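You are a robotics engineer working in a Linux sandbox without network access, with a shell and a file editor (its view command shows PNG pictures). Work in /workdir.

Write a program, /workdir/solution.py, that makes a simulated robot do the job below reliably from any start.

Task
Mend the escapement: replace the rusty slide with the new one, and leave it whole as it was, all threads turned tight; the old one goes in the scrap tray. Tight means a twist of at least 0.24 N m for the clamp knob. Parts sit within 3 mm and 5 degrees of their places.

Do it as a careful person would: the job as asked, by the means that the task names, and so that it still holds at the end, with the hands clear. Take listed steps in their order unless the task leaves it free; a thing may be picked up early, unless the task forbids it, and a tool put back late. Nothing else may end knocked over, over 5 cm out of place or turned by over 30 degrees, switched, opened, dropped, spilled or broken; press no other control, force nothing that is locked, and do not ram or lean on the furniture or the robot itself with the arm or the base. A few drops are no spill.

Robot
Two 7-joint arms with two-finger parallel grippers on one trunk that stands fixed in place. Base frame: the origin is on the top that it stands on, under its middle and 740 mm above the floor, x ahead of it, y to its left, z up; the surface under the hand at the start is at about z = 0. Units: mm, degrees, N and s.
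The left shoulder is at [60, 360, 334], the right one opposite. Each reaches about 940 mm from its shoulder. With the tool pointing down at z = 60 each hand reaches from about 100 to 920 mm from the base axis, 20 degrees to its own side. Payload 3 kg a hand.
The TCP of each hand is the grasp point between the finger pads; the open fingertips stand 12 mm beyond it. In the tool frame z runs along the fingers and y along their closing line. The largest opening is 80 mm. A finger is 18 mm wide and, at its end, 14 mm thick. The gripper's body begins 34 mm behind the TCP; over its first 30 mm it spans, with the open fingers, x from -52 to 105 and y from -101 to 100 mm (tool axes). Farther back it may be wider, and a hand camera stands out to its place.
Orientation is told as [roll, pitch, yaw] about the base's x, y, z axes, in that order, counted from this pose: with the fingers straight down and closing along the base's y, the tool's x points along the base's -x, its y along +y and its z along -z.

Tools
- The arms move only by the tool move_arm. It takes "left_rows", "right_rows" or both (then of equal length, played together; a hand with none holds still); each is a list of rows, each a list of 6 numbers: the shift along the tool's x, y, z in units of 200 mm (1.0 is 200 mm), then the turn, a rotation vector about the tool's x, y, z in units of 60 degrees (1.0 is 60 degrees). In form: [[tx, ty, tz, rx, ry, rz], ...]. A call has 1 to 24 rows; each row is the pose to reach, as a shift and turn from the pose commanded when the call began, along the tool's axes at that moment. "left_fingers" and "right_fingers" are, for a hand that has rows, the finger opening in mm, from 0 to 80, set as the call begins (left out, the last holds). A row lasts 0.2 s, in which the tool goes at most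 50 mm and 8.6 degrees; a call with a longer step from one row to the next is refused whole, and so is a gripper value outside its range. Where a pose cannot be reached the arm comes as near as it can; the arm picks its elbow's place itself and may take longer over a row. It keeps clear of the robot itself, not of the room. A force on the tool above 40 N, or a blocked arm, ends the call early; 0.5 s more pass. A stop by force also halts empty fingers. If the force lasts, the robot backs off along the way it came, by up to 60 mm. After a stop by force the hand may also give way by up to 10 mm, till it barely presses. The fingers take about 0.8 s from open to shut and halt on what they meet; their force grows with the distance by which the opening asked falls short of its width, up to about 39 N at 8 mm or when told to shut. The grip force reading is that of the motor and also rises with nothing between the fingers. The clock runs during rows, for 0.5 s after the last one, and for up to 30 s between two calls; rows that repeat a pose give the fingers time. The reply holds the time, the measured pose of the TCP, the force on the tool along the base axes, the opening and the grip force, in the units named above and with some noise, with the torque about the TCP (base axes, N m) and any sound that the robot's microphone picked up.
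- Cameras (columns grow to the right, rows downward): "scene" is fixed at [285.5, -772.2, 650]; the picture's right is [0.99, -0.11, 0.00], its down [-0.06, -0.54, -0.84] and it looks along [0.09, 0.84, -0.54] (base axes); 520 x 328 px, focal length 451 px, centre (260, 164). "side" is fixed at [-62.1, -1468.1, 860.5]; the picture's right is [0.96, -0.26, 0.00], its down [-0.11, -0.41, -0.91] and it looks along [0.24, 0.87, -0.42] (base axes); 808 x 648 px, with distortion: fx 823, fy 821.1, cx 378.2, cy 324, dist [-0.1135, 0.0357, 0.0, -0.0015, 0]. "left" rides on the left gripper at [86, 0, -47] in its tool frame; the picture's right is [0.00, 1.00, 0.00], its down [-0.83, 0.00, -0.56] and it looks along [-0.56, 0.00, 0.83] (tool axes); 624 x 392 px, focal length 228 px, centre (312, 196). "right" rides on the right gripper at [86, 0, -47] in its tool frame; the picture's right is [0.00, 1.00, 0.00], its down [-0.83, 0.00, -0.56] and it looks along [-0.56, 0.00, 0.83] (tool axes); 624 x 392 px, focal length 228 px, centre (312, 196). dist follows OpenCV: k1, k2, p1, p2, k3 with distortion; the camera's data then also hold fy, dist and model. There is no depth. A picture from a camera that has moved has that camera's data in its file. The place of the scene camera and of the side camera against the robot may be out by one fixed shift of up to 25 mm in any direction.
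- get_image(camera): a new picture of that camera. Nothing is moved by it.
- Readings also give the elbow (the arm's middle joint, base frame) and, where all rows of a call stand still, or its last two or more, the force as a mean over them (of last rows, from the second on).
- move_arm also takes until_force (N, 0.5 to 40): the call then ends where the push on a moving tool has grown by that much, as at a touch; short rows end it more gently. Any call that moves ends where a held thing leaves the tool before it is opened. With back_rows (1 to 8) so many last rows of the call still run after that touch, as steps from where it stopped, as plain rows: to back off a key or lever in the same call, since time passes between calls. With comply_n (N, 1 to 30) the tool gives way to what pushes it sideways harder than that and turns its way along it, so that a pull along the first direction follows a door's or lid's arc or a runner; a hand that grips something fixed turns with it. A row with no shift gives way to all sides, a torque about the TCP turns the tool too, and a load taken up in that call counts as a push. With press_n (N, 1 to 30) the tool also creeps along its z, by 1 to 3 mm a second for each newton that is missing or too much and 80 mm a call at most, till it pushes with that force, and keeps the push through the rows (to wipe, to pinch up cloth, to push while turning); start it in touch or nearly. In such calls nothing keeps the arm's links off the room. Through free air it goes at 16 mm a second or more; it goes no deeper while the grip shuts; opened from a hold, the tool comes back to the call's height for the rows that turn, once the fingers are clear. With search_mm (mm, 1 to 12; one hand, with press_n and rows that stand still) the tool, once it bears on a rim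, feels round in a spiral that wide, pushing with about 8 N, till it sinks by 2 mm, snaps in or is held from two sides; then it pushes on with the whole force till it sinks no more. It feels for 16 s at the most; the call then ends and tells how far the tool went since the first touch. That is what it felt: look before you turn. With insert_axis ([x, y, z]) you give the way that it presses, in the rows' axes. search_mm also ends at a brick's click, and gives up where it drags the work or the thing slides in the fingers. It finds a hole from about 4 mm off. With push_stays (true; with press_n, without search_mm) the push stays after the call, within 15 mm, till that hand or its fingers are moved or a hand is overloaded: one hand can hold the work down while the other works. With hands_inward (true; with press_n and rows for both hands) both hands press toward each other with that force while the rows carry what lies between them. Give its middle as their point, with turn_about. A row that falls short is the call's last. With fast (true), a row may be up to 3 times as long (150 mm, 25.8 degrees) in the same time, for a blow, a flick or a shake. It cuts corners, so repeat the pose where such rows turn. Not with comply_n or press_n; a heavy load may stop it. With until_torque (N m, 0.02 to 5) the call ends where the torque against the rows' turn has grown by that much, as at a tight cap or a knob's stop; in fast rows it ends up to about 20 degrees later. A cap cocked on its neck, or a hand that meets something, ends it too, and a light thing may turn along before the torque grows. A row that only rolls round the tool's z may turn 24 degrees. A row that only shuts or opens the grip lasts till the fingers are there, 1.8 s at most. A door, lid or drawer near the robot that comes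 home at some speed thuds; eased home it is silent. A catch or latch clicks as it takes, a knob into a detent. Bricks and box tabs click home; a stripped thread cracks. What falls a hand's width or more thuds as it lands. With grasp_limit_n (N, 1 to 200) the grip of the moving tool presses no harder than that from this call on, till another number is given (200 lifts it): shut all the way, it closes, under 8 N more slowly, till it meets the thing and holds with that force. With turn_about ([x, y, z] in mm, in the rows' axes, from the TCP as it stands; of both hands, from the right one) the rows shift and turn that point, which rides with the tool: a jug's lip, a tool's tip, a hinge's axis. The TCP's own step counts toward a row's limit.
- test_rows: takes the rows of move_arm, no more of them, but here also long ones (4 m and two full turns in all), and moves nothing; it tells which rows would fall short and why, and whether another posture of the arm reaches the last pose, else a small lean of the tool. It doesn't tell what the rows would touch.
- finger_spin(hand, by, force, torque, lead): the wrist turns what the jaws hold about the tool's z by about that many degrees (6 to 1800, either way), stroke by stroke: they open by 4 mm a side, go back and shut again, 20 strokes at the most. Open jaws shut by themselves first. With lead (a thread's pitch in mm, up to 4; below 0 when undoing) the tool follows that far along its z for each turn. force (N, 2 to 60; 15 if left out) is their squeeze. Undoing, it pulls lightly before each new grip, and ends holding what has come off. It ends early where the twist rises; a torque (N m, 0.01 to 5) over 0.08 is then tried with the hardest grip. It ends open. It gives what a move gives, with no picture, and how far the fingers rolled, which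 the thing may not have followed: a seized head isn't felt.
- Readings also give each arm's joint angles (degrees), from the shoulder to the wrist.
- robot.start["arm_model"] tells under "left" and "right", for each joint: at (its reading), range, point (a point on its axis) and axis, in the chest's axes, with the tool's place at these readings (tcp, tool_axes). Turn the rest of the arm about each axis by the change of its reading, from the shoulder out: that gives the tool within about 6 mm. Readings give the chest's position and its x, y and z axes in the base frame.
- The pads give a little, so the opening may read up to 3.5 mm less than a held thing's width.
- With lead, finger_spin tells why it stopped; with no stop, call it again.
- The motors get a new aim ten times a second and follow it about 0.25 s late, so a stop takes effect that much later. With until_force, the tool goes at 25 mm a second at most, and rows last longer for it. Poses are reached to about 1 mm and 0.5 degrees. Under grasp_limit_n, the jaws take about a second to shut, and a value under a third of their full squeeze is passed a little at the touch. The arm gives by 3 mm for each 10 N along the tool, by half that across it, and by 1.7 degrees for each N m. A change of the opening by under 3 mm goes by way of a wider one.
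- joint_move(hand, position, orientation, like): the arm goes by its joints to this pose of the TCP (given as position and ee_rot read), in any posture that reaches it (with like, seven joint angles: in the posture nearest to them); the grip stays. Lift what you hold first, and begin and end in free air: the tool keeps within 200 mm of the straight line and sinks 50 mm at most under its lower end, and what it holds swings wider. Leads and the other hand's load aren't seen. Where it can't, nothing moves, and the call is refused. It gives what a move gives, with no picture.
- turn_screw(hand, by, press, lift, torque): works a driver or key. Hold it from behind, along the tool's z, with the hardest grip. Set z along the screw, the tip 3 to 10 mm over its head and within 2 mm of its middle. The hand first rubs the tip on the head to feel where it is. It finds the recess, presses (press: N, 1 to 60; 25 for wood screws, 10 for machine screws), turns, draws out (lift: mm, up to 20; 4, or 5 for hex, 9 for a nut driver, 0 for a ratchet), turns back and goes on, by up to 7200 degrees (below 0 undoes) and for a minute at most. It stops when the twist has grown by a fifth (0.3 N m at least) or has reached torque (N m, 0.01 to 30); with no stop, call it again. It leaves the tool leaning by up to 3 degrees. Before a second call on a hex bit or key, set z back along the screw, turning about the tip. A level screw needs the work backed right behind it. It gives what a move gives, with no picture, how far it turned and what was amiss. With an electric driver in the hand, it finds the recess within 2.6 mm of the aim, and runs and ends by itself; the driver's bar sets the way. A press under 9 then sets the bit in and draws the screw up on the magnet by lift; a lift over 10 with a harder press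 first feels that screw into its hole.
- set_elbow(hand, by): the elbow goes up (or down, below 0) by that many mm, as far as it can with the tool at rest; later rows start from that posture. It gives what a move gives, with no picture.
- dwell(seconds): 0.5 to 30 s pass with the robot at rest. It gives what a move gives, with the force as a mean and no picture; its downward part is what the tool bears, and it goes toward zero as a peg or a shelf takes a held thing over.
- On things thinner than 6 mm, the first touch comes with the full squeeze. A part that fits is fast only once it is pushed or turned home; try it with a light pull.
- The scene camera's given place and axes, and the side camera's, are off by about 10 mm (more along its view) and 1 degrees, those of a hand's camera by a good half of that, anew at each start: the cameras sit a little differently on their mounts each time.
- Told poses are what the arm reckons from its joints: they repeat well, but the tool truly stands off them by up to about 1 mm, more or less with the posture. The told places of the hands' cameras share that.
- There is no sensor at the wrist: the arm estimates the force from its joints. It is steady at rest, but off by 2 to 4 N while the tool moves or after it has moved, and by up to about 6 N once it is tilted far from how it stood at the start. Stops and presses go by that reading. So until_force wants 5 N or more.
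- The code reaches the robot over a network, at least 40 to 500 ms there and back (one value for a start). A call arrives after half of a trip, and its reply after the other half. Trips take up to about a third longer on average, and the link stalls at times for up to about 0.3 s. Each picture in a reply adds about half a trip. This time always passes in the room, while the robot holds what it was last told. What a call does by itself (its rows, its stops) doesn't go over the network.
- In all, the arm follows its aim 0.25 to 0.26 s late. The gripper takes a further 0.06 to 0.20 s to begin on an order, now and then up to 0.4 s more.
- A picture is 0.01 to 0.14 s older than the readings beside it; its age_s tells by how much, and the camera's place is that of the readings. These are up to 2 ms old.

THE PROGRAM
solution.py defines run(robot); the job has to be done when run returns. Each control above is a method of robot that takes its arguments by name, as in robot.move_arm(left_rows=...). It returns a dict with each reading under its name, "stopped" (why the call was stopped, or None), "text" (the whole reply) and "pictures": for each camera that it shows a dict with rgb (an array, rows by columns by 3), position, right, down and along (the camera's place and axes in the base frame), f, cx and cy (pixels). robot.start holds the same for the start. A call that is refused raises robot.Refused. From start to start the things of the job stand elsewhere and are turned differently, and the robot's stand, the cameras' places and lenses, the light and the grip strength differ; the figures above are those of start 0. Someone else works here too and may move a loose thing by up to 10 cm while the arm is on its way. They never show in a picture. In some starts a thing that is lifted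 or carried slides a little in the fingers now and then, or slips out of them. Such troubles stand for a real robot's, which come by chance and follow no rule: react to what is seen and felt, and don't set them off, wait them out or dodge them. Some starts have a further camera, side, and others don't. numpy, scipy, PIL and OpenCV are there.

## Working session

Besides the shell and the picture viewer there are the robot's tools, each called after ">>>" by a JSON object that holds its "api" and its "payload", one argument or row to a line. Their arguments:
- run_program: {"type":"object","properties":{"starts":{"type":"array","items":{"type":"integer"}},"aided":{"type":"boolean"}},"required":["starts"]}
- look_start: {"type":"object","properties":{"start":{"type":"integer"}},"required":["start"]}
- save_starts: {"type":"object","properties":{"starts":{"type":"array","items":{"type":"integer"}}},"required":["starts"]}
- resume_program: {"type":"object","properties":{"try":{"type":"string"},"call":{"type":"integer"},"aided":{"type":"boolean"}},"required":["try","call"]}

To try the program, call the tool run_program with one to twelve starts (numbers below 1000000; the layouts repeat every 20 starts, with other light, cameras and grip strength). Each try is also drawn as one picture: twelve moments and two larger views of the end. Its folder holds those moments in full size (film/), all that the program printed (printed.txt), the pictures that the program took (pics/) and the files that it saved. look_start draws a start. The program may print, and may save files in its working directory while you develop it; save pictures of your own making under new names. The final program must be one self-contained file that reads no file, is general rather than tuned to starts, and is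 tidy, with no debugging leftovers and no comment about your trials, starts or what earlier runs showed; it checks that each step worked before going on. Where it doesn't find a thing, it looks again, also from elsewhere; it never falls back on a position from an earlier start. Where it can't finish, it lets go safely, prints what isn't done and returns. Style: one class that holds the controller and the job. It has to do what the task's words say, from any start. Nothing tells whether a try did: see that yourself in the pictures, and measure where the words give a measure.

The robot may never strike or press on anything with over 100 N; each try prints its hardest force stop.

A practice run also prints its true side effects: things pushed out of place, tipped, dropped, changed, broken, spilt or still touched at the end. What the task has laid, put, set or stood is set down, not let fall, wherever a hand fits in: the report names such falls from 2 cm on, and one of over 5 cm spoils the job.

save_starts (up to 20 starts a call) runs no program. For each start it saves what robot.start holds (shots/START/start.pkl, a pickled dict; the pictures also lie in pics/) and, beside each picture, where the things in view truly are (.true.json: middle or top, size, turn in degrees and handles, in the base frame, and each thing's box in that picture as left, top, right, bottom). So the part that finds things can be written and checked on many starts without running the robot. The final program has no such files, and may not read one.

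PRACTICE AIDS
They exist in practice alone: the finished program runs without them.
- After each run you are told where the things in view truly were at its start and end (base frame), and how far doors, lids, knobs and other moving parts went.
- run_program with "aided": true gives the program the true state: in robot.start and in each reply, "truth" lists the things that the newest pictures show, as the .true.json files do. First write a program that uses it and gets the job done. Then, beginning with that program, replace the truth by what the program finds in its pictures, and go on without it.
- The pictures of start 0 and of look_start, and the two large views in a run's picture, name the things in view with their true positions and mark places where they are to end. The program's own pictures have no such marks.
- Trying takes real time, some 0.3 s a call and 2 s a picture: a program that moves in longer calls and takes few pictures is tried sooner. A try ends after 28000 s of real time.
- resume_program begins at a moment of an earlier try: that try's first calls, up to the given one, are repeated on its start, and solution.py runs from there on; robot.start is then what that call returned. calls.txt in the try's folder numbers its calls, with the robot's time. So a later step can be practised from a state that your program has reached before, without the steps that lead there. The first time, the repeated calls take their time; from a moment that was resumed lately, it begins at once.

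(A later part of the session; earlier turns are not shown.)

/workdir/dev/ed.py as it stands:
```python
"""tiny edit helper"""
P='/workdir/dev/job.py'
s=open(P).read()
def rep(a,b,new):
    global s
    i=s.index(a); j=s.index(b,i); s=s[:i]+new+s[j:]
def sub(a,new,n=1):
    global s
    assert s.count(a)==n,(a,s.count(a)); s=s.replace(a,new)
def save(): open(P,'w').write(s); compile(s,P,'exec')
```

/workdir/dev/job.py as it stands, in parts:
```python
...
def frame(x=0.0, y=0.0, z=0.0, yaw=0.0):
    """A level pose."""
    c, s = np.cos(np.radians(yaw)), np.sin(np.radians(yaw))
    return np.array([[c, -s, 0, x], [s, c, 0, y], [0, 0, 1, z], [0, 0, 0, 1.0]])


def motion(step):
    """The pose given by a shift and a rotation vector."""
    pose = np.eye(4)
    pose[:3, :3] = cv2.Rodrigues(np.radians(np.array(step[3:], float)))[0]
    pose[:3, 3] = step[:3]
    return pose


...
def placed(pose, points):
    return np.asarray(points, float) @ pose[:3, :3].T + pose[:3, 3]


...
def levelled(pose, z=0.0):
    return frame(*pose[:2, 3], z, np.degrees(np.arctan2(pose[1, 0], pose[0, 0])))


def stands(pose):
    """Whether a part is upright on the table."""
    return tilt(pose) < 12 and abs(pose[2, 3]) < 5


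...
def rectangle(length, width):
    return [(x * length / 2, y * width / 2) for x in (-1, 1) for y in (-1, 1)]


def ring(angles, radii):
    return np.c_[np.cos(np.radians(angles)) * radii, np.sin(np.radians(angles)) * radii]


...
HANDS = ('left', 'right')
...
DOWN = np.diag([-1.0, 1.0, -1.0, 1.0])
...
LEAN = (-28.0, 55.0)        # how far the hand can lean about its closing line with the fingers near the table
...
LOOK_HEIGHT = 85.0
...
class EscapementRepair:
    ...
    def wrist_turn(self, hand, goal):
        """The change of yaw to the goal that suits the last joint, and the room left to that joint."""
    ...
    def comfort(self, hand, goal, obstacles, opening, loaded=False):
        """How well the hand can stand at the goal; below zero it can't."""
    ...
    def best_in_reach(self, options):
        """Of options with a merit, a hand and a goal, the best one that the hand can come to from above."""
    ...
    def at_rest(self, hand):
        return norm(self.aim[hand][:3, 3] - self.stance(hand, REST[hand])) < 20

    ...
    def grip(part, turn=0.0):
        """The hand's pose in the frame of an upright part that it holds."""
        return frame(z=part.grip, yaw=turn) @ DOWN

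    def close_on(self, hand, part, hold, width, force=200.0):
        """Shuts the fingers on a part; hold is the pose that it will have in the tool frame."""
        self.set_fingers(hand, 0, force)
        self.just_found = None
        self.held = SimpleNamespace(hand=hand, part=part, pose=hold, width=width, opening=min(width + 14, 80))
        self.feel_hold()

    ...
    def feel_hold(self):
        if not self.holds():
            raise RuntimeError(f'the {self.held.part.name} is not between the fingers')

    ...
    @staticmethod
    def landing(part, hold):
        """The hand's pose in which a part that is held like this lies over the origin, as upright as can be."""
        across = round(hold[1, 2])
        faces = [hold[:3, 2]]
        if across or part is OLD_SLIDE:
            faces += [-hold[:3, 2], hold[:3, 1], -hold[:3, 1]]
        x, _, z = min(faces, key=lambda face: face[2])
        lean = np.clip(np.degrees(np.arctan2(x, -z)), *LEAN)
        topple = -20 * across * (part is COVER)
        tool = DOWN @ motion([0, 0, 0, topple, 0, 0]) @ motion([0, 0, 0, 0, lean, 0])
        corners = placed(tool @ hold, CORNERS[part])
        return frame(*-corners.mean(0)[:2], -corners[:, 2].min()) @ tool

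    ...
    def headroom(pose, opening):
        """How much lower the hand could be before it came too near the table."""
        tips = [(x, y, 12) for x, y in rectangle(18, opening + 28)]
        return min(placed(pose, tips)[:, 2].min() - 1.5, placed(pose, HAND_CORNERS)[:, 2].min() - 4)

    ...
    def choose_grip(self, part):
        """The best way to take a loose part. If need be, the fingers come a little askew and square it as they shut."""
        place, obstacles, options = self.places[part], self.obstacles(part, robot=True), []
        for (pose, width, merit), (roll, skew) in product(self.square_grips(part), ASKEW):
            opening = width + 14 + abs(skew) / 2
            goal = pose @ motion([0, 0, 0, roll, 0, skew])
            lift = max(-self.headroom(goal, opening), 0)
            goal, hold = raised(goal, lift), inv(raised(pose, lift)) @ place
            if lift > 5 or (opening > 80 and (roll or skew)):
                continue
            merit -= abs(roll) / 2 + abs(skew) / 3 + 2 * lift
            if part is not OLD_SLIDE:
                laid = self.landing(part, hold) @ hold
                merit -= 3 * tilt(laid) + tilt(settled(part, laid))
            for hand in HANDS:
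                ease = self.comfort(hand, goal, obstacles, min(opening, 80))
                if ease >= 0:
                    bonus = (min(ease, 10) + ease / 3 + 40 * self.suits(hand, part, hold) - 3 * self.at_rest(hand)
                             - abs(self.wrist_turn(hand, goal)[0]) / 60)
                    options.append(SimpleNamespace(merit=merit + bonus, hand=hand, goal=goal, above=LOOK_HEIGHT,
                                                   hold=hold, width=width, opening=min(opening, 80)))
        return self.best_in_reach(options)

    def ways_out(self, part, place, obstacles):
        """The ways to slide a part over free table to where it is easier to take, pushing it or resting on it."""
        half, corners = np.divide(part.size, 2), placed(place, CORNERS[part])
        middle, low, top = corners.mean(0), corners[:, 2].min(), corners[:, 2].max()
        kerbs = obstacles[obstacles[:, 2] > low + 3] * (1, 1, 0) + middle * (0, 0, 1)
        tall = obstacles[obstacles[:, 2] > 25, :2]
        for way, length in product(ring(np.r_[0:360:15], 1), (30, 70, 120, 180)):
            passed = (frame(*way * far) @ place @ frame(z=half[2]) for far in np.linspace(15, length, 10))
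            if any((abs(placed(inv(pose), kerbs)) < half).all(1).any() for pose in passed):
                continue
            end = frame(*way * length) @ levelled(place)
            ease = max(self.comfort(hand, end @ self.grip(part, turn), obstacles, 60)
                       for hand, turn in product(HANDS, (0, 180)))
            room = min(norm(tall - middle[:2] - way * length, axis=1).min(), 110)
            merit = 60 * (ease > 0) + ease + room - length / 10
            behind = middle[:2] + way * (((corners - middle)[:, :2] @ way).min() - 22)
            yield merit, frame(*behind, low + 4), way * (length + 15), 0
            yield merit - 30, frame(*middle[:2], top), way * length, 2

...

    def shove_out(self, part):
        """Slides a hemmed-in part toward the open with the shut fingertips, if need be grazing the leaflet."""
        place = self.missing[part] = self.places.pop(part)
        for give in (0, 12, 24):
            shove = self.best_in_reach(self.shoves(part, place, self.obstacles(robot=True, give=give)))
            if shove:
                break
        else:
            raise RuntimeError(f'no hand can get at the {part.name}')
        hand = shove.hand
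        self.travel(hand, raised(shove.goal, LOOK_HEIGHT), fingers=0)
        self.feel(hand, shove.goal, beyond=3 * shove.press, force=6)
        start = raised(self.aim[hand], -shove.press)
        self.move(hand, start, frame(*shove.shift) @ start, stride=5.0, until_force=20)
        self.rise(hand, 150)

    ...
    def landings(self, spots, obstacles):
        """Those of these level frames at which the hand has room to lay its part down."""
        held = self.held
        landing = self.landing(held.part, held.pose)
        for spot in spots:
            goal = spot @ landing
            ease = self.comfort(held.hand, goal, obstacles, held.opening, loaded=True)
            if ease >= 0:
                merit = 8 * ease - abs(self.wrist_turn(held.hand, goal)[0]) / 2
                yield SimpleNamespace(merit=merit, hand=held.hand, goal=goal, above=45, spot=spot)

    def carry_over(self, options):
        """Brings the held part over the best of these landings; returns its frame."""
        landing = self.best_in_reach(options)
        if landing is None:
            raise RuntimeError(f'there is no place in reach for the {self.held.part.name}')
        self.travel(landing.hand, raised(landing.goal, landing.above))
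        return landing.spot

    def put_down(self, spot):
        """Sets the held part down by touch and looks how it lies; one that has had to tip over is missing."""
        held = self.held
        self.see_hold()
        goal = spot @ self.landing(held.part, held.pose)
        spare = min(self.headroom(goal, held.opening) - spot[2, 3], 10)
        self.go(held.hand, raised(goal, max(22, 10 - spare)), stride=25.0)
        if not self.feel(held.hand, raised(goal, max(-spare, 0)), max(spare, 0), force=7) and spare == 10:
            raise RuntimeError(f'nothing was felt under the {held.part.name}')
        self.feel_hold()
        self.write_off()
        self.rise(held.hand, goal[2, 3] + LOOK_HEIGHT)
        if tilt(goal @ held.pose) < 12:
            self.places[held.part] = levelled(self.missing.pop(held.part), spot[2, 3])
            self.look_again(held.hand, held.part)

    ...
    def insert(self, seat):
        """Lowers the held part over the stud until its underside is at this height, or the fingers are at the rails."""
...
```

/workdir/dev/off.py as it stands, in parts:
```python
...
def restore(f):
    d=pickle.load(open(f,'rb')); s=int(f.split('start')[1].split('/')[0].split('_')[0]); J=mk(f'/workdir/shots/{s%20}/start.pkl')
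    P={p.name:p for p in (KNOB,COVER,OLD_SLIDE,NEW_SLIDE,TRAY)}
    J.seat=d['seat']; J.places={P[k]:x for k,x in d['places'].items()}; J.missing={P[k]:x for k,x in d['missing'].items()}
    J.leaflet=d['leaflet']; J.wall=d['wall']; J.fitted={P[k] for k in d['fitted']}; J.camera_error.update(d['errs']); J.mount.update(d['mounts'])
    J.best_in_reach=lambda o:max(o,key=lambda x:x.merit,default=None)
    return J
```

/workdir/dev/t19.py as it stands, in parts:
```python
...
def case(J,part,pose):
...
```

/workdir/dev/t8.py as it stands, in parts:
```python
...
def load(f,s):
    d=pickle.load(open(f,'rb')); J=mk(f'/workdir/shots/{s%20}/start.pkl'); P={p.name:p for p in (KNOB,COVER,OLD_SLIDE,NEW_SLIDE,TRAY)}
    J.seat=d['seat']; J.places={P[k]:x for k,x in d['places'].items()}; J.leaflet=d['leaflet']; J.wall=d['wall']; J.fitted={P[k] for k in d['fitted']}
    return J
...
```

```bash
cd /workdir/dev; nproc; cp job.py job_a.py; python3 - <<'E'
from ed import *
rep('''        for way, length in product(ring(np.r_[0:360:15], 1), (30, 70, 120, 180)):''','''    def shove_out(self, part):''','''        for way in ring(np.r_[0:360:15], 1):
            merit, rear = -np.inf, way * ((corners - middle)[:, :2] @ way).min()
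            for length in (250, 180, 120, 70, 30):
                passed = (frame(*way * far) @ place @ frame(z=half[2]) for far in range(15, length + 1, 15))
                if any((abs(placed(inv(pose), kerbs)) < half).all(1).any() for pose in passed):
                    continue
                end = frame(*way * length) @ levelled(place)
                ease = max(self.comfort(hand, end @ self.grip(part, turn), obstacles, 60)
                           for hand, turn in product(HANDS, (0, 180)))
                room = min(norm(tall - middle[:2] - way * length, axis=1).min(), 110)
                merit = max(60 * (ease > 0) + ease + room - length / 10, merit - 15)    # or as a first stage
                merit -= 20 * sum(norm(goal[:2, 3] - middle[:2] - way * length) < 20 for _, goal in self.failed)
                yield merit, frame(*middle[:2] + rear - 22 * way, low + 4), way * (length + 15), 0
                yield merit - 30, frame(*middle[:2] - 4 * way, top), way * length, 2

    def shoves(self, part, place, obstacles):
        """The best few of those ways for which a hand has room. It rests on a part with a corner of a fingertip."""
        options = []
        for merit, tip, shift, press in sorted(self.ways_out(part, place, obstacles), key=lambda way: -way[0]):
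            rolls = (-8, 8) if press else (0,)
            for hand, yaw, roll, lean in product(HANDS, range(0, 360, 15), rolls, (0, 12, 25, 50)):
                goal = tip @ frame(yaw=yaw) @ DOWN @ motion([0, 0, 0, roll, 0, 0]) @ motion([0, 0, 0, 0, lean, 0])
                goal = goal @ frame(lean / 6, -1.25 * roll, -12)
                if self.headroom(goal, 0) >= 0 and all(
                        self.comfort(hand, frame(*shift * i / 3) @ goal, obstacles, 0) >= 0 for i in range(4)):
                    options.append(SimpleNamespace(merit=merit - lean / 10, hand=hand, goal=goal, above=LOOK_HEIGHT,
                                                   shift=shift, press=press))
            if len(options) > 10:
                break
        return options

''')
sub('''    def landing(part, hold):
        """The hand's pose in which a part that is held like this lies over the origin, as upright as can be."""''','''    def landing(part, hold, leans=LEAN):
        """The hand's pose in which a part that is held like this lies over the origin, as upright as can be."""''')
sub("lean = np.clip(np.degrees(np.arctan2(x, -z)), *LEAN)\n        topple","lean = np.clip(np.degrees(np.arctan2(x, -z)), *leans)\n        topple")
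sub("width=width, opening=min(width + 14, 80))\n        self.feel_hold()","width=width, opening=min(width + 14, 80),\n                                    leans=LEAN)\n        self.feel_hold()")
sub("landing = self.landing(held.part, held.pose)","landing = self.landing(held.part, held.pose, held.leans)")
sub("goal = spot @ self.landing(held.part, held.pose)","goal = spot @ self.landing(held.part, held.pose, held.leans)")
sub('''        """Brings the held part over the best of these landings; returns its frame."""
        landing = self.best_in_reach(options)
        if landing is None:
''','''        """Brings the held part over the best landing and returns its frame. If none will do, the next lean less."""
        landing = self.best_in_reach(options)
        if landing is None:
            self.held.leans = np.divide(self.held.leans, 2)
''')
sub('''- 3 * self.at_rest(hand)
                             - abs(self.wrist_turn(hand, goal)[0]) / 60)''','''- 3 * self.at_rest(hand)
                             + 20 * (hand == 'right' and not stands(place)) - abs(self.wrist_turn(hand, goal)[0]) / 60)''')
save()
E
python3 - <<'E'
import sys; sys.path.insert(0,'/workdir/dev')
from job import *
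for roll in (8,-8):
  for lean in (0,12):
    g=DOWN @ motion([0, 0, 0, roll, 0, 0]) @ motion([0, 0, 0, 0, lean, 0])@frame(lean/6,-1.25*roll,-12)
    t=placed(g,[(x,y,12) for x,y in rectangle(18,28)]); print(roll,lean,t[np.argsort(t[:,2])[:2]].round(1).tolist())
E
cat > t21.py <<'E'
# simulated shove loop: how many shoves until there is a grip?
import sys,time,importlib,os
import off
from off import *
if os.environ.get('OLD'):
    import job_a
    for n in ('ways_out','shoves'): setattr(EscapementRepair,n,getattr(job_a.EscapementRepair,n))
from t19 import case
for spec in sys.argv[1:]:
    s,n=spec.split(':'); J=restore(f'/workdir/runs/058_start{s}/v{int(n):03d}.pkl')
    part=next(iter(J.missing)); d=pickle.load(open(f'/workdir/runs/058_start{s}/v{int(n):03d}.pkl','rb')); t=d['truth'][part.name]
    pose=frame(*t['centre'][:2],t['centre'][2],t['yaw'])@motion([0,0,0,t['tilt'],0,0])@frame(z=-part.size[2]/2)
    out=[]; t0=time.time()
    for i in range(12):
        k,o=case(J,part,pose); out.append(k+('' if o is None else '(%d,%d)'%tuple(o.shift)))
        if o is None: break
        J.failed.append((o.hand,o.goal)); sh=o.shift*(1 if o.press else (norm(o.shift)-23)/norm(o.shift)); pose=frame(*sh)@pose
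    print(spec,part.name,t['centre'],*out,round(time.time()-t0),flush=True)
E
cd /workdir; for s in 256 242 244 250 255 241; do grep -B12 -m2 "LOCATED" runs/058_start$s/log.txt | grep -E "close_views \[|LOCATED" | cut -c1-160; done
```

```text
2
8 0 [[9.0, 4.0, -0.6], [-9.0, 4.0, -0.6]]
8 12 [[6.8, 3.8, -2.0], [-10.8, 4.3, 1.7]]
-8 0 [[9.0, -4.0, -0.6], [-9.0, -4.0, -0.6]]
-8 12 [[6.8, -3.8, -2.0], [-10.8, -4.3, 1.7]]
  305  < close_views [view166,view169,view172]
  305 < LOCATED rusty slide <357.8 69.7 12.8|-90.0 0.0 76.1 v> TRUE [[369.0, 68.0, 12.0], 76.0, 90]
  378  < close_views [view191,view194,view197]
  378 < LOCATED rusty slide <359.5 32.8 12.4|-90.0 0.0 77.6 v> TRUE [[370.0, 31.0, 12.0], 77.0, 90]
  344  < close_views [view165,view168,view171]
  344 < LOCATED rusty slide <426.0 80.6 0.0|0.0 0.0 113.0> TRUE [[427.0, 80.0, 10.0], -67.0, 180]
  427  < close_views [view190,view193,view196]
  427 < LOCATED rusty slide <427.4 51.6 0.0|0.0 0.0 112.7> TRUE [[427.0, 52.0, 10.0], -67.0, 180]
  267  < close_views [view160,view163,view166]
  267 < LOCATED rusty slide <344.3 88.4 13.3|-85.1 0.1 73.1> TRUE [[336.0, 92.0, 10.0], 73.0, 180]
  324  < close_views [view185,view188,view191]
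  324 < LOCATED rusty slide <327.4 119.2 0.0|0.0 0.0 72.9> TRUE [[329.0, 120.0, 10.0], 73.0, 180]
  317  < close_views [view166,view169,view172]
  317 < LOCATED rusty slide <347.7 101.6 18.6|-90.0 0.0 94.0> TRUE [[338.0, 100.0, 10.0], -86.0, 0]
  382  < close_views [view191,view194,view197]
  382 < LOCATED rusty slide <334.8 107.7 0.0|0.0 0.0 93.5> TRUE [[334.0, 107.0, 10.0], -86.0, 0]
  263  < close_views [view154,view157,view160]
  263 < LOCATED cover plate <463.4 -10.0 0.0|0.0 0.0 -83.1> TRUE [[464.0, -10.0, 5.0], -83.0, 0]
  412  < close_views [view212,view215,view218]
  412 < LOCATED cover plate <416.8 40.0 0.0|0.0 0.0 -84.8> TRUE [[416.0, 39.0, 5.0], -85.0, 0]
  272  < close_views [view165,view168,view171]
  272 < LOCATED rusty slide <420.4 -75.0 15.2|90.0 0.0 -127.9> TRUE [[413.0, -69.0, 12.0], -129.0, 90]
  332  < close_views [view190,view193,view196]
  332 < LOCATED rusty slide <421.7 -74.7 12.7|90.0 0.0 51.4 v> TRUE [[414.0, -70.0, 12.0], -129.0, 90]
```

```bash
cd /workdir/dev; python3 - <<'E'
from ed import *
sub("goal = goal @ frame(lean / 6, -1.25 * roll, -12)","goal = goal @ frame(min(lean, 7), -1.5 * roll, -12)")
save()
E
export OMP_NUM_THREADS=1 OPENBLAS_NUM_THREADS=1; (timeout 560 python3 t21.py 256:172 244:188 255:160 > /tmp/a1.txt 2>&1 &) ; timeout 560 python3 t21.py 242:171 250:172 > /tmp/a2.txt 2>&1; sleep 5; cat /tmp/a1.txt /tmp/a2.txt
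```

```text
256:172 rusty slide [369.0, 68.0, 12.0] p1(0,-45) p1(0,-45) d1(18,-67) d(-15,-25) d(0,-250) g 43
244:188 rusty slide [329.0, 120.0, 10.0] d1(-7,28) d(7,28) d(-7,28) d(0,180) g 25
242:171 rusty slide [427.0, 80.0, 10.0] d1(-14,25) d(0,30) d(0,30) d(0,30) d(-46,173) g 35
250:172 rusty slide [338.0, 100.0, 10.0] d(-14,25) d(0,30) p(0,-45) d(0,30) p(0,-45) d(0,-250) g 30
```

```bash
cd /workdir/dev; sleep 20; cat /tmp/a1.txt; python3 unused.py; awk 'length>120' job.py; cd ..; dev/mk; cat dev/rigleaf.py >> solution.py
```

```text
256:172 rusty slide [369.0, 68.0, 12.0] p1(0,-45) p1(0,-45) d1(18,-67) d(-15,-25) d(0,-250) g 43
244:188 rusty slide [329.0, 120.0, 10.0] d1(-7,28) d(7,28) d(-7,28) d(0,180) g 25
255:160 cover plate [464.0, -10.0, 5.0] d1(-49,49) p(-34,130) g 19
[] 1340
```

>>> {"api": "run_program", "payload": {
  "starts": [242,240,241,244,246,247,248,250,252,253,255,256],
  "aided": true
}}

```text
start 242: the program ran to its end; ended at 722 s after 360 calls; force stops 0; side effects: none; picture: runs/059_start242/film.png
truly, at the start (base frame, mm): new slide middle [475.0, -187.0, 10.0], turned 31.0 degrees; cover plate middle [340.0, -70.0, 68.0], turned -90.0 degrees; clamp knob middle [340.0, -70.0, 87.0], turned -90.0 degrees; scrap tray top [310.0, 210.0, 4.0], turned -90.0 degrees; leaflet middle [528.0, 249.0, 133.0], turned -90.0 degrees
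truly, at the end (base frame, mm): new slide middle [340.0, -69.0, 52.0], turned -90.0 degrees; cover plate middle [340.0, -69.0, 68.0], turned -90.0 degrees; clamp knob middle [340.0, -70.0, 87.0], turned -1.0 degrees; rusty slide middle [308.0, 211.0, 14.0], turned -30.0 degrees; scrap tray top [308.0, 210.0, 4.0], turned -91.0 degrees; scrap tray middle [308.0, 210.0, 15.0], turned -91.0 degrees; leaflet middle [533.0, 249.0, 133.0], turned -89.0 degrees
282 rig drop of cover plate
The escapement is mended.
t 721.6 calls 360

start 240: the program ran to its end; ended at 768 s after 448 calls; force stops 0; side effects: none; picture: runs/059_start240/film.png
truly, at the start (base frame, mm): new slide middle [241.0, -173.0, 10.0], turned 3.0 degrees; cover plate middle [240.0, -20.0, 68.0], turned -90.0 degrees; clamp knob middle [240.0, -20.0, 87.0], turned -90.0 degrees; scrap tray top [210.0, 260.0, 4.0], turned -90.0 degrees; leaflet middle [447.0, 195.0, 133.0], turned -74.0 degrees; scrap tray middle [210.0, 260.0, 15.0], turned -90.0 degrees
truly, at the end (base frame, mm): new slide middle [240.0, -20.0, 52.0], turned -90.0 degrees; cover plate middle [240.0, -19.0, 68.0], turned -90.0 degrees; clamp knob middle [240.0, -20.0, 87.0], turned -57.0 degrees; rusty slide middle [209.0, 260.0, 14.0], turned 150.0 degrees; scrap tray top [210.0, 260.0, 4.0], turned -90.0 degrees; leaflet middle [476.0, 209.0, 133.0], turned -66.0 degrees; scrap tray middle [210.0, 260.0, 15.0], turned -90.0 degrees
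266 rig drop of rusty slide
304 the right hand was stopped on its way down
316 the right hand was stopped on its way down
329 the right hand was stopped on its way down
358 the left hand was stopped on its way down
484 the new slide is not where it was
The escapement is mended.
t 767.7 calls 448

start 241: the program ran to its end; ended at 684 s after 428 calls; force stops 0; side effects: none; picture: runs/059_start241/film.png
truly, at the start (base frame, mm): new slide middle [280.0, -323.0, 10.0], turned 171.0 degrees; cover plate middle [290.0, -120.0, 68.0], turned -90.0 degrees; clamp knob middle [290.0, -120.0, 87.0], turned -90.0 degrees; scrap tray top [260.0, 160.0, 4.0], turned -90.0 degrees; leaflet middle [542.0, 139.0, 133.0], turned -100.0 degrees
truly, at the end (base frame, mm): new slide middle [290.0, -119.0, 52.0], turned -90.0 degrees; cover plate middle [290.0, -120.0, 68.0], turned -90.0 degrees; clamp knob middle [290.0, -120.0, 87.0], turned -1.0 degrees; rusty slide middle [260.0, 160.0, 14.0], turned -89.0 degrees; scrap tray top [260.0, 160.0, 4.0], turned -90.0 degrees; scrap tray middle [260.0, 160.0, 15.0], turned -90.0 degrees; leaflet middle [553.0, 137.0, 133.0], turned -99.0 degrees
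246 rig drop of rusty slide
327 the left hand did not arrive (stopped in row 10 (left hand): the held thing left the tool; the commanded pose is now the measured one)
368 the new slide has moved
The escapement is mended.
t 683.9 calls 428

start 244: the program ran to its end; ended at 907 s after 770 calls; force stops 0; side effects: none; picture: runs/059_start244/film.png
truly, at the start (base frame, mm): new slide middle [264.0, -176.0, 10.0], turned 158.0 degrees; cover plate middle [240.0, -20.0, 68.0], turned -90.0 degrees; clamp knob middle [240.0, -20.0, 87.0], turned -90.0 degrees; scrap tray top [210.0, 260.0, 4.0], turned -90.0 degrees; leaflet middle [453.0, 176.0, 133.0], turned -98.0 degrees
truly, at the end (base frame, mm): new slide middle [240.0, -20.0, 52.0], turned -90.0 degrees; cover plate middle [241.0, -20.0, 68.0], turned -90.0 degrees; clamp knob middle [240.0, -20.0, 87.0], turned 0.0 degrees; rusty slide middle [211.0, 250.0, 14.0], turned 90.0 degrees; scrap tray top [210.0, 260.0, 4.0], turned -90.0 degrees; leaflet middle [472.0, 173.0, 133.0], turned -93.0 degrees; scrap tray middle [210.0, 260.0, 15.0], turned -90.0 degrees
250 rig drop of rusty slide
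274 no hand can get at the rusty slide
331 no hand can get at the rusty slide
444 the rusty slide was hemmed in
522 the rusty slide was hemmed in
572 the right hand did not arrive (out of reach)
581 the right hand did not arrive (out of reach)
583 the right hand did not arrive (out of reach)
587 the right hand did not arrive (out of reach)
589 the right hand did not arrive (out of reach)
593 the right hand did not arrive (out of reach)
595 the right hand did not arrive (out of reach)
599 the right hand did not arrive (out of reach)
601 the right hand did not arrive (out of reach)
605 the right hand did not arrive (out of reach)
607 the right hand did not arrive (out of reach)
611 the right hand did not arrive (out of reach)
613 the right hand did not arrive (out of reach)
617 the right hand did not arrive (out of reach)
620 the right hand did not arrive (out of reach)
623 the right hand did not arrive (out of reach)
626 the right hand did not arrive (out of reach)
629 the right hand did not arrive (out of reach)
632 the right hand did not arrive (out of reach)
635 the right hand did not arrive (out of reach)
638 the right hand did not arrive (out of reach)
641 the right hand did not arrive (out of reach)
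644 the right hand did not arrive (out of reach)
647 the right hand did not arrive (out of reach)
650 the right hand did not arrive (out of reach)
The escapement is mended.
t 907.0 calls 770

start 246: the program ran to its end; ended at 675 s after 408 calls; force stops 2, the hardest at 40 N; side effects: none; picture: runs/059_start246/film.png
truly, at the start (base frame, mm): new slide middle [456.0, -118.0, 10.0], turned -114.0 degrees; cover plate middle [290.0, -70.0, 68.0], turned -90.0 degrees; clamp knob middle [290.0, -70.0, 87.0], turned -90.0 degrees; scrap tray top [260.0, 210.0, 4.0], turned -90.0 degrees; leaflet middle [536.0, 185.0, 133.0], turned -84.0 degrees; scrap tray middle [260.0, 210.0, 15.0], turned -90.0 degrees
truly, at the end (base frame, mm): new slide middle [290.0, -70.0, 52.0], turned -90.0 degrees; cover plate middle [291.0, -70.0, 68.0], turned -90.0 degrees; clamp knob middle [290.0, -70.0, 87.0], turned 178.0 degrees; rusty slide middle [259.0, 210.0, 14.0], turned -150.0 degrees; scrap tray top [259.0, 210.0, 4.0], turned -90.0 degrees; scrap tray middle [259.0, 210.0, 15.0], turned -90.0 degrees; leaflet middle [537.0, 185.0, 133.0], turned -84.0 degrees
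196 rig drop of clamp knob
273 the right hand did not arrive (out of reach)
The escapement is mended.
t 674.9 calls 408

start 247: the program ran to its end; ended at 727 s after 419 calls; force stops 0; side effects: none; picture: runs/059_start247/film.png
truly, at the start (base frame, mm): new slide middle [266.0, -273.0, 10.0], turned -148.0 degrees; cover plate middle [290.0, -120.0, 68.0], turned -90.0 degrees; clamp knob middle [290.0, -120.0, 87.0], turned -90.0 degrees; rusty slide middle [290.0, -120.0, 52.0], turned -90.0 degrees; scrap tray top [260.0, 160.0, 4.0], turned -90.0 degrees; leaflet middle [561.0, 135.0, 133.0], turned -102.0 degrees; scrap tray middle [260.0, 160.0, 15.0], turned -90.0 degrees
truly, at the end (base frame, mm): cover plate middle [290.0, -120.0, 68.0], turned -90.0 degrees; clamp knob middle [290.0, -120.0, 87.0], turned 4.0 degrees; rusty slide middle [260.0, 160.0, 16.0], turned -151.0 degrees; scrap tray top [260.0, 160.0, 4.0], turned -90.0 degrees; scrap tray middle [260.0, 160.0, 15.0], turned -90.0 degrees; leaflet middle [573.0, 132.0, 133.0], turned -99.0 degrees
248 rig drop of rusty slide
325 the rusty slide was hemmed in
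392 the rusty slide was hemmed in
The escapement is mended.
t 727.1 calls 419

start 248: the program ran to its end; ended at 715 s after 434 calls; force stops 0; side effects: none; picture: runs/059_start248/film.png
truly, at the start (base frame, mm): new slide middle [433.0, -275.0, 10.0], turned 39.0 degrees; cover plate middle [340.0, -120.0, 68.0], turned -90.0 degrees; clamp knob middle [340.0, -120.0, 87.0], turned -90.0 degrees; scrap tray top [310.0, 160.0, 4.0], turned -90.0 degrees; leaflet middle [591.0, 163.0, 133.0], turned -94.0 degrees; scrap tray middle [310.0, 160.0, 15.0], turned -90.0 degrees
truly, at the end (base frame, mm): new slide middle [340.0, -121.0, 52.0], turned -90.0 degrees; cover plate middle [340.0, -120.0, 68.0], turned -90.0 degrees; clamp knob middle [340.0, -120.0, 87.0], turned -1.0 degrees; rusty slide middle [312.0, 160.0, 16.0], turned 92.0 degrees; scrap tray top [310.0, 160.0, 4.0], turned -90.0 degrees; scrap tray middle [310.0, 160.0, 15.0], turned -90.0 degrees; leaflet middle [608.0, 165.0, 133.0], turned -91.0 degrees
248 rig drop of rusty slide
307 the rusty slide was hemmed in
314 the left hand did not arrive (out of reach)
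463 the cover plate is not where it was
The escapement is mended.
t 715.1 calls 434

start 250: the program ran to its end; ended at 788 s after 418 calls; force stops 0; side effects: none; picture: runs/059_start250/film.png
truly, at the start (base frame, mm): new slide middle [196.0, -137.0, 10.0], turned 143.0 degrees; cover plate middle [240.0, 30.0, 68.0], turned -90.0 degrees; clamp knob middle [240.0, 30.0, 87.0], turned -90.0 degrees; rusty slide middle [240.0, 30.0, 52.0], turned -90.0 degrees; scrap tray top [210.0, 310.0, 4.0], turned -90.0 degrees; leaflet middle [484.0, 296.0, 133.0], turned -95.0 degrees; scrap tray middle [210.0, 310.0, 15.0], turned -90.0 degrees
truly, at the end (base frame, mm): new slide middle [240.0, 30.0, 52.0], turned -91.0 degrees; cover plate middle [240.0, 30.0, 68.0], turned -90.0 degrees; clamp knob middle [240.0, 30.0, 87.0], turned 0.0 degrees; rusty slide middle [209.0, 301.0, 14.0], turned -29.0 degrees; scrap tray top [210.0, 310.0, 4.0], turned -90.0 degrees; scrap tray middle [210.0, 310.0, 15.0], turned -90.0 degrees; leaflet middle [491.0, 296.0, 133.0], turned -96.0 degrees
290 rig drop of rusty slide
383 the rusty slide was hemmed in
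The escapement is mended.
t 787.5 calls 418

start 252: the program ran to its end; ended at 761 s after 473 calls; force stops 0; side effects: none; picture: runs/059_start252/film.png
truly, at the start (base frame, mm): new slide middle [188.0, -239.0, 10.0], turned 158.0 degrees; cover plate middle [240.0, 30.0, 68.0], turned -90.0 degrees; clamp knob middle [240.0, 30.0, 87.0], turned -90.0 degrees; scrap tray top [210.0, 310.0, 4.0], turned -90.0 degrees; leaflet middle [483.0, 292.0, 133.0], turned -81.0 degrees
truly, at the end (base frame, mm): new slide middle [240.0, 30.0, 52.0], turned -90.0 degrees; cover plate middle [240.0, 30.0, 68.0], turned -90.0 degrees; clamp knob middle [240.0, 30.0, 87.0], turned 0.0 degrees; rusty slide middle [209.0, 300.0, 16.0], turned -30.0 degrees; scrap tray top [210.0, 310.0, 4.0], turned -90.0 degrees; scrap tray middle [210.0, 310.0, 15.0], turned -90.0 degrees; leaflet middle [495.0, 296.0, 133.0], turned -78.0 degrees
258 rig drop of rusty slide
300 there is no place in reach for the rusty slide
417 the right hand did not arrive (out of reach)
455 the left hand did not arrive (stopped in row 8 (left hand): the held thing left the tool; the commanded pose is now the measured one)
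The escapement is mended.
t 760.8 calls 473

start 253: the program ran to its end; ended at 696 s after 405 calls; force stops 0; side effects: none; picture: runs/059_start253/film.png
truly, at the start (base frame, mm): new slide middle [184.0, -173.0, 10.0], turned 70.0 degrees; cover plate middle [340.0, -20.0, 68.0], turned -90.0 degrees; clamp knob middle [340.0, -20.0, 87.0], turned -90.0 degrees; scrap tray top [310.0, 260.0, 4.0], turned -90.0 degrees; leaflet middle [536.0, 328.0, 133.0], turned -73.0 degrees; scrap tray middle [310.0, 260.0, 15.0], turned -90.0 degrees
truly, at the end (base frame, mm): new slide middle [340.0, -20.0, 52.0], turned -90.0 degrees; cover plate middle [340.0, -20.0, 67.0], turned -90.0 degrees; clamp knob middle [340.0, -20.0, 87.0], turned -2.0 degrees; rusty slide middle [308.0, 261.0, 14.0], turned 150.0 degrees; scrap tray top [310.0, 260.0, 4.0], turned -90.0 degrees; scrap tray middle [310.0, 260.0, 15.0], turned -90.0 degrees
255 rig drop of rusty slide
327 the rusty slide was hemmed in
456 the new slide has moved
The escapement is mended.
t 695.6 calls 405

start 255: the program ran to its end; ended at 793 s after 470 calls; force stops 0; side effects: none; picture: runs/059_start255/film.png
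truly, at the start (base frame, mm): new slide middle [180.0, -165.0, 10.0], turned 155.0 degrees; cover plate middle [290.0, -70.0, 68.0], turned -90.0 degrees; clamp knob middle [290.0, -70.0, 87.0], turned -90.0 degrees; scrap tray top [260.0, 210.0, 4.0], turned -90.0 degrees; leaflet middle [573.0, 124.0, 133.0], turned -84.0 degrees; scrap tray middle [260.0, 210.0, 15.0], turned -90.0 degrees
truly, at the end (base frame, mm): new slide middle [290.0, -70.0, 52.0], turned -90.0 degrees; cover plate middle [290.0, -70.0, 68.0], turned -90.0 degrees; clamp knob middle [290.0, -70.0, 87.0], turned 6.0 degrees; rusty slide middle [261.0, 200.0, 16.0], turned 180.0 degrees; scrap tray top [260.0, 210.0, 4.0], turned -90.0 degrees; scrap tray middle [260.0, 210.0, 15.0], turned -90.0 degrees; leaflet middle [585.0, 127.0, 133.0], turned -83.0 degrees
253 rig drop of rusty slide
318 the rusty slide was hemmed in
534 the cover plate has moved
The escapement is mended.
t 793.3 calls 470

start 256: the program ran to its end; ended at 985 s after 516 calls; force stops 1, the hardest at 40 N; side effects: none; picture: runs/059_start256/film.png
truly, at the start (base frame, mm): new slide middle [417.0, -81.0, 10.0], turned -63.0 degrees; cover plate middle [290.0, -120.0, 68.0], turned -90.0 degrees; clamp knob middle [290.0, -120.0, 87.0], turned -90.0 degrees; scrap tray top [260.0, 160.0, 4.0], turned -90.0 degrees; leaflet middle [483.0, 236.0, 133.0], turned -92.0 degrees
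truly, at the end (base frame, mm): new slide middle [290.0, -120.0, 52.0], turned -90.0 degrees; cover plate middle [290.0, -120.0, 68.0], turned -90.0 degrees; clamp knob middle [290.0, -120.0, 87.0], turned 0.0 degrees; rusty slide middle [259.0, 161.0, 16.0], turned -150.0 degrees; scrap tray top [260.0, 160.0, 4.0], turned -90.0 degrees; scrap tray middle [260.0, 160.0, 15.0], turned -90.0 degrees
278 rig drop of rusty slide
358 the rusty slide was hemmed in
498 the right hand did not arrive (stopped in row 10 (right hand): the held thing left the tool; the commanded pose is now the measured one)
556 the right hand did not arrive (stopped in row 17 (right hand): the held thing left the tool; the commanded pose is now the measured one)
608 the cover plate was hemmed in
662 the cover plate was hemmed in
719 the cover plate was hemmed in
The escapement is mended.
t 984.6 calls 516
```

```bash
cd /workdir; cp dev/job.py dev/job_v8.py; W=210 dev/L 059 244 520 600 | grep -vE "spot|textured|leaflet|refresh" | head -70 | cut -c1-230
```

```text
 520 #243 R 2 {'until_force': 20} [346.5,-122.8,35.0] [9.1,24.8,18.8] F [-2,-0.6,6.3] Tz 0.0 op 0.0 25.2 j [38,20,-3,144,26,41,-5] 
 522 #244 R 8 [345.6,-123.6,150.3] [9,24.8,18.8] F [-1.6,-0.1,-1.5] Tz -0.04 op 0.0 26.0 j [38,1,-4,146,18,56,4] 
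 522 !! raised in pick_up RuntimeError('the rusty slide was hemmed in')
 522 > recover 
 522 > locate rusty slide 
 522 > overview right 320 -70 
 522 > travel right <320.0 -160.0 380.0|0.0 20.0 0.0 v> {'fingers': 80}
 524 #245 R 11 {f: 80.0} [318.7,-160,380.0] [0.2,19.9,0.1] F [-1.9,0.1,0.3] Tz 0.05 op 79.9 0.1 j [35,-30,-3,140,9,88,31] 
 524 > travel right <320.0 -70.0 380.0|0.0 20.0 0.0 v> {'fingers': 80}
 527 #247 R 8 {f: 80.0} [319,-69.8,379.4] [-0.2,19.9,0.0] F [-1.1,-1,-1.2] Tz 0.12 op 79.9 0.1 j [38,-20,3,132,14,85,38] 
 527 > travel right <320.0 20.0 380.0|0.0 20.0 0.0 v> {'fingers': 80}
 529 #249 R 8 {f: 80.0} [319.9,20,379.8] [-0.2,19.9,0.0] F [-1.9,1.4,-0.4] Tz 0.11 op 79.9 0.1 j [41,-9,8,120,16,83,45] 
 529 < overview [view248,view246,view250]
 529 > close_views right [354.6,-135.2,10.3] 
 529 > best_in_reach 5 
 529 #251 test right every row is in reach
 529 < best_in_reach {merit=-46.51 hand=right goal=<465.5 -181.2 145.3|-0.0 20.0 -45.0 v>}
 529 > travel right <465.5 -181.2 145.3|-0.0 20.0 -45.0 v> {'fingers': 80}
 535 #252 R 15 {f: 80.0} [464.6,-181.8,145.7] [0.2,19.9,-45.0] F [-1,0,-1.2] Tz 0.07 op 79.9 0.0 j [24,6,-4,142,27,45,43] 
 535 > best_in_reach 7 
 535 #254 test right every row is in reach
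 535 < best_in_reach {merit=-54.92 hand=right goal=<368.0 -124.9 145.3|-0.0 20.0 -45.0 v>}
 535 > travel right <368.0 -124.9 145.3|-0.0 20.0 -45.0 v> {'fingers': 80}
 538 #255 R 8 {f: 80.0} [367.9,-124.8,145.1] [-0.1,20.2,-45.2] F [-0.9,-0.1,-1.4] Tz -0.03 op 79.9 0.2 j [30,-3,2,154,33,38,50] 
 538 > best_in_reach 10 
 538 #257 test right every row is in reach
 538 < best_in_reach {merit=-37.51 hand=right goal=<368.0 -237.4 145.3|-0.0 20.0 -45.0 v>}
 538 > travel right <368.0 -237.4 145.3|-0.0 20.0 -45.0 v> {'fingers': 80}
 540 #258 R 8 {f: 80.0} [367.4,-237.2,145.6] [-0.1,20,-45.1] F [-0.9,-0.2,-0.6] Tz 0.11 op 79.9 0.2 j [25,-10,-9,161,24,41,41] 
 540 < close_views [view253,view256,view259]
 540 < LOCATED rusty slide <351.0 -135.8 0.0|0.0 0.0 88.3> TRUE [[351,-136,10.0],88,0]
 540 > scrap_old_slide 
 540 > pick_up rusty slide 
 540 > choose_grip rusty slide 
 540 > best_in_reach 36 
 540 #260 test right every row is in reach
 540 < best_in_reach {merit=36.20 hand=right goal=<351.0 -138.2 16.6|0.0 20.0 -91.7 v> hold=<3.4 0.0 -16.4|0.0 20.0 -180.0> width=24 opening=38.00}
 540 < choose_grip {merit=36.20 hand=right goal=<351.0 -138.2 16.6|0.0 20.0 -91.7 v> hold=<3.4 0.0 -16.4|0.0 20.0 -180.0> width=24 opening=38.00}
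 540 > travel right <351.0 -138.2 101.6|0.0 20.0 -91.7 v> {'fingers': 38.0}
 545 #261 R 13 {f: 38.0} [351.5,-137.4,101.7] [-0.1,20,-91.7] F [-1.4,0.3,-0.9] Tz -0.04 op 37.7 0.0 j [39,1,3,161,74,15,62] 
 545 > look_again right rusty slide 
 549 #263 R 18 {'until_force': 10} [350.8,-138.9,44.4] [-0.1,20,-91.8] F [-0.6,0.3,-0.5] Tz 0.09 op 37.7 0.1 j [38,14,4,153,97,13,38] 
 549 > look_again right rusty slide 
 550 #265 R 2 [350.6,-138.6,42.5] [-0.1,20,-91.8] F [0,-0.9,-0.6] Tz -0.02 op 37.7 0.0 j [38,15,4,153,98,13,38] 
 553 #266 R 9 {'until_force': 10} [350.7,-138,16.0] [-0.1,20,-91.7] F [-0.4,0.5,0.2] Tz 0.06 op 37.7 0.1 j [39,20,3,150,106,14,28] 
 554 #267 R 1 {gl: 200,f: 0.0} [350.7,-138,16.0] [-0.1,20.1,-91.7] F [-0.1,-0.6,-0.2] Tz 0.01 op 23.8 35.6 j [39,20,3,150,106,14,28] 
 554 > draw_clear 
 555 #268 R 4 {'until_force': 20} [350.5,-137.7,32.0] [-0.1,20,-91.7] F [-0.8,0.5,-3.3] Tz 0.01 op 23.8 36.3 j [38,17,4,152,101,13,34] 
 555 > carry_over 
 555 > best_in_reach 
 555 #269 test right right hand would fall short: row 12 (row 12: joint 5,6 at its end (1 is at the shoulder); short by 9.0 mm and 0.0 degrees; another posture of the arm reaches the last pose)
 555 #270 test right every row is in reach
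 555 < best_in_reach {merit=13.22 hand=right goal=<211.2 249.5 20.6|-0.0 20.0 -89.8 v>}
 555 > travel right <211.2 249.5 65.6|-0.0 20.0 -89.8 v> 
 563 #271 R 24 [211.7,249.4,89.1] [0.3,20.1,-90.0] F [-0.6,-0.6,-3.2] Tz 0.09 op 23.8 36.0 j [62,49,19,81,164,-33,-5] 
 564 #272 R 3 [211.7,249.7,65.4] [0.2,20.1,-90.0] F [-0.2,0.6,-2.5] Tz 0.0 op 23.8 36.3 j [62,51,19,81,162,-31,-4] 
 564 < carry_over <211.2 251.9 4.0|0.0 0.0 -89.8>
 564 > look_again right scrap tray 
 564 > put_down <210.2 250.5 4.0|0.0 0.0 -89.8> 
 564 < hold True <3.2 -0.3 -15.6|0.1 20.3 179.9>
 565 #275 R 2 [211,248.1,42.0] [0.2,20.2,-89.5] F [-0.3,-0.3,-3.8] Tz 0.03 op 23.8 36.0 j [60,54,24,81,153,-30,2] 
 567 #276 R 7 {'until_force': 7} [210.7,247.7,20.3] [0.1,20.1,-89.6] F [-0.9,-0.1,0.3] Tz 0.07 op 23.8 36.2 j [59,57,26,81,148,-29,6] 
 567 > write_off 
 568 #277 R 1 {gl: 200,f: 38.0} [210.5,247.7,19.2] [0.1,20.1,-90.1] F [0,0.1,0.0] Tz 0.07 op 37.7 0.0 j [59,57,26,81,148,-28,7] 
 570 #278 R 6 [209.6,246.8,103.6] [0.2,20.6,-89.6] F [-0.5,0.4,-1.4] Tz -0.04 op 37.7 0.1 j [61,47,21,83,163,-33,-5] 
 570 > look_again right rusty slide 
 570 > fit_in new slide 
 570 > pick_up new slide 
 570 > choose_grip new slide 
 570 > best_in_reach 30 
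```

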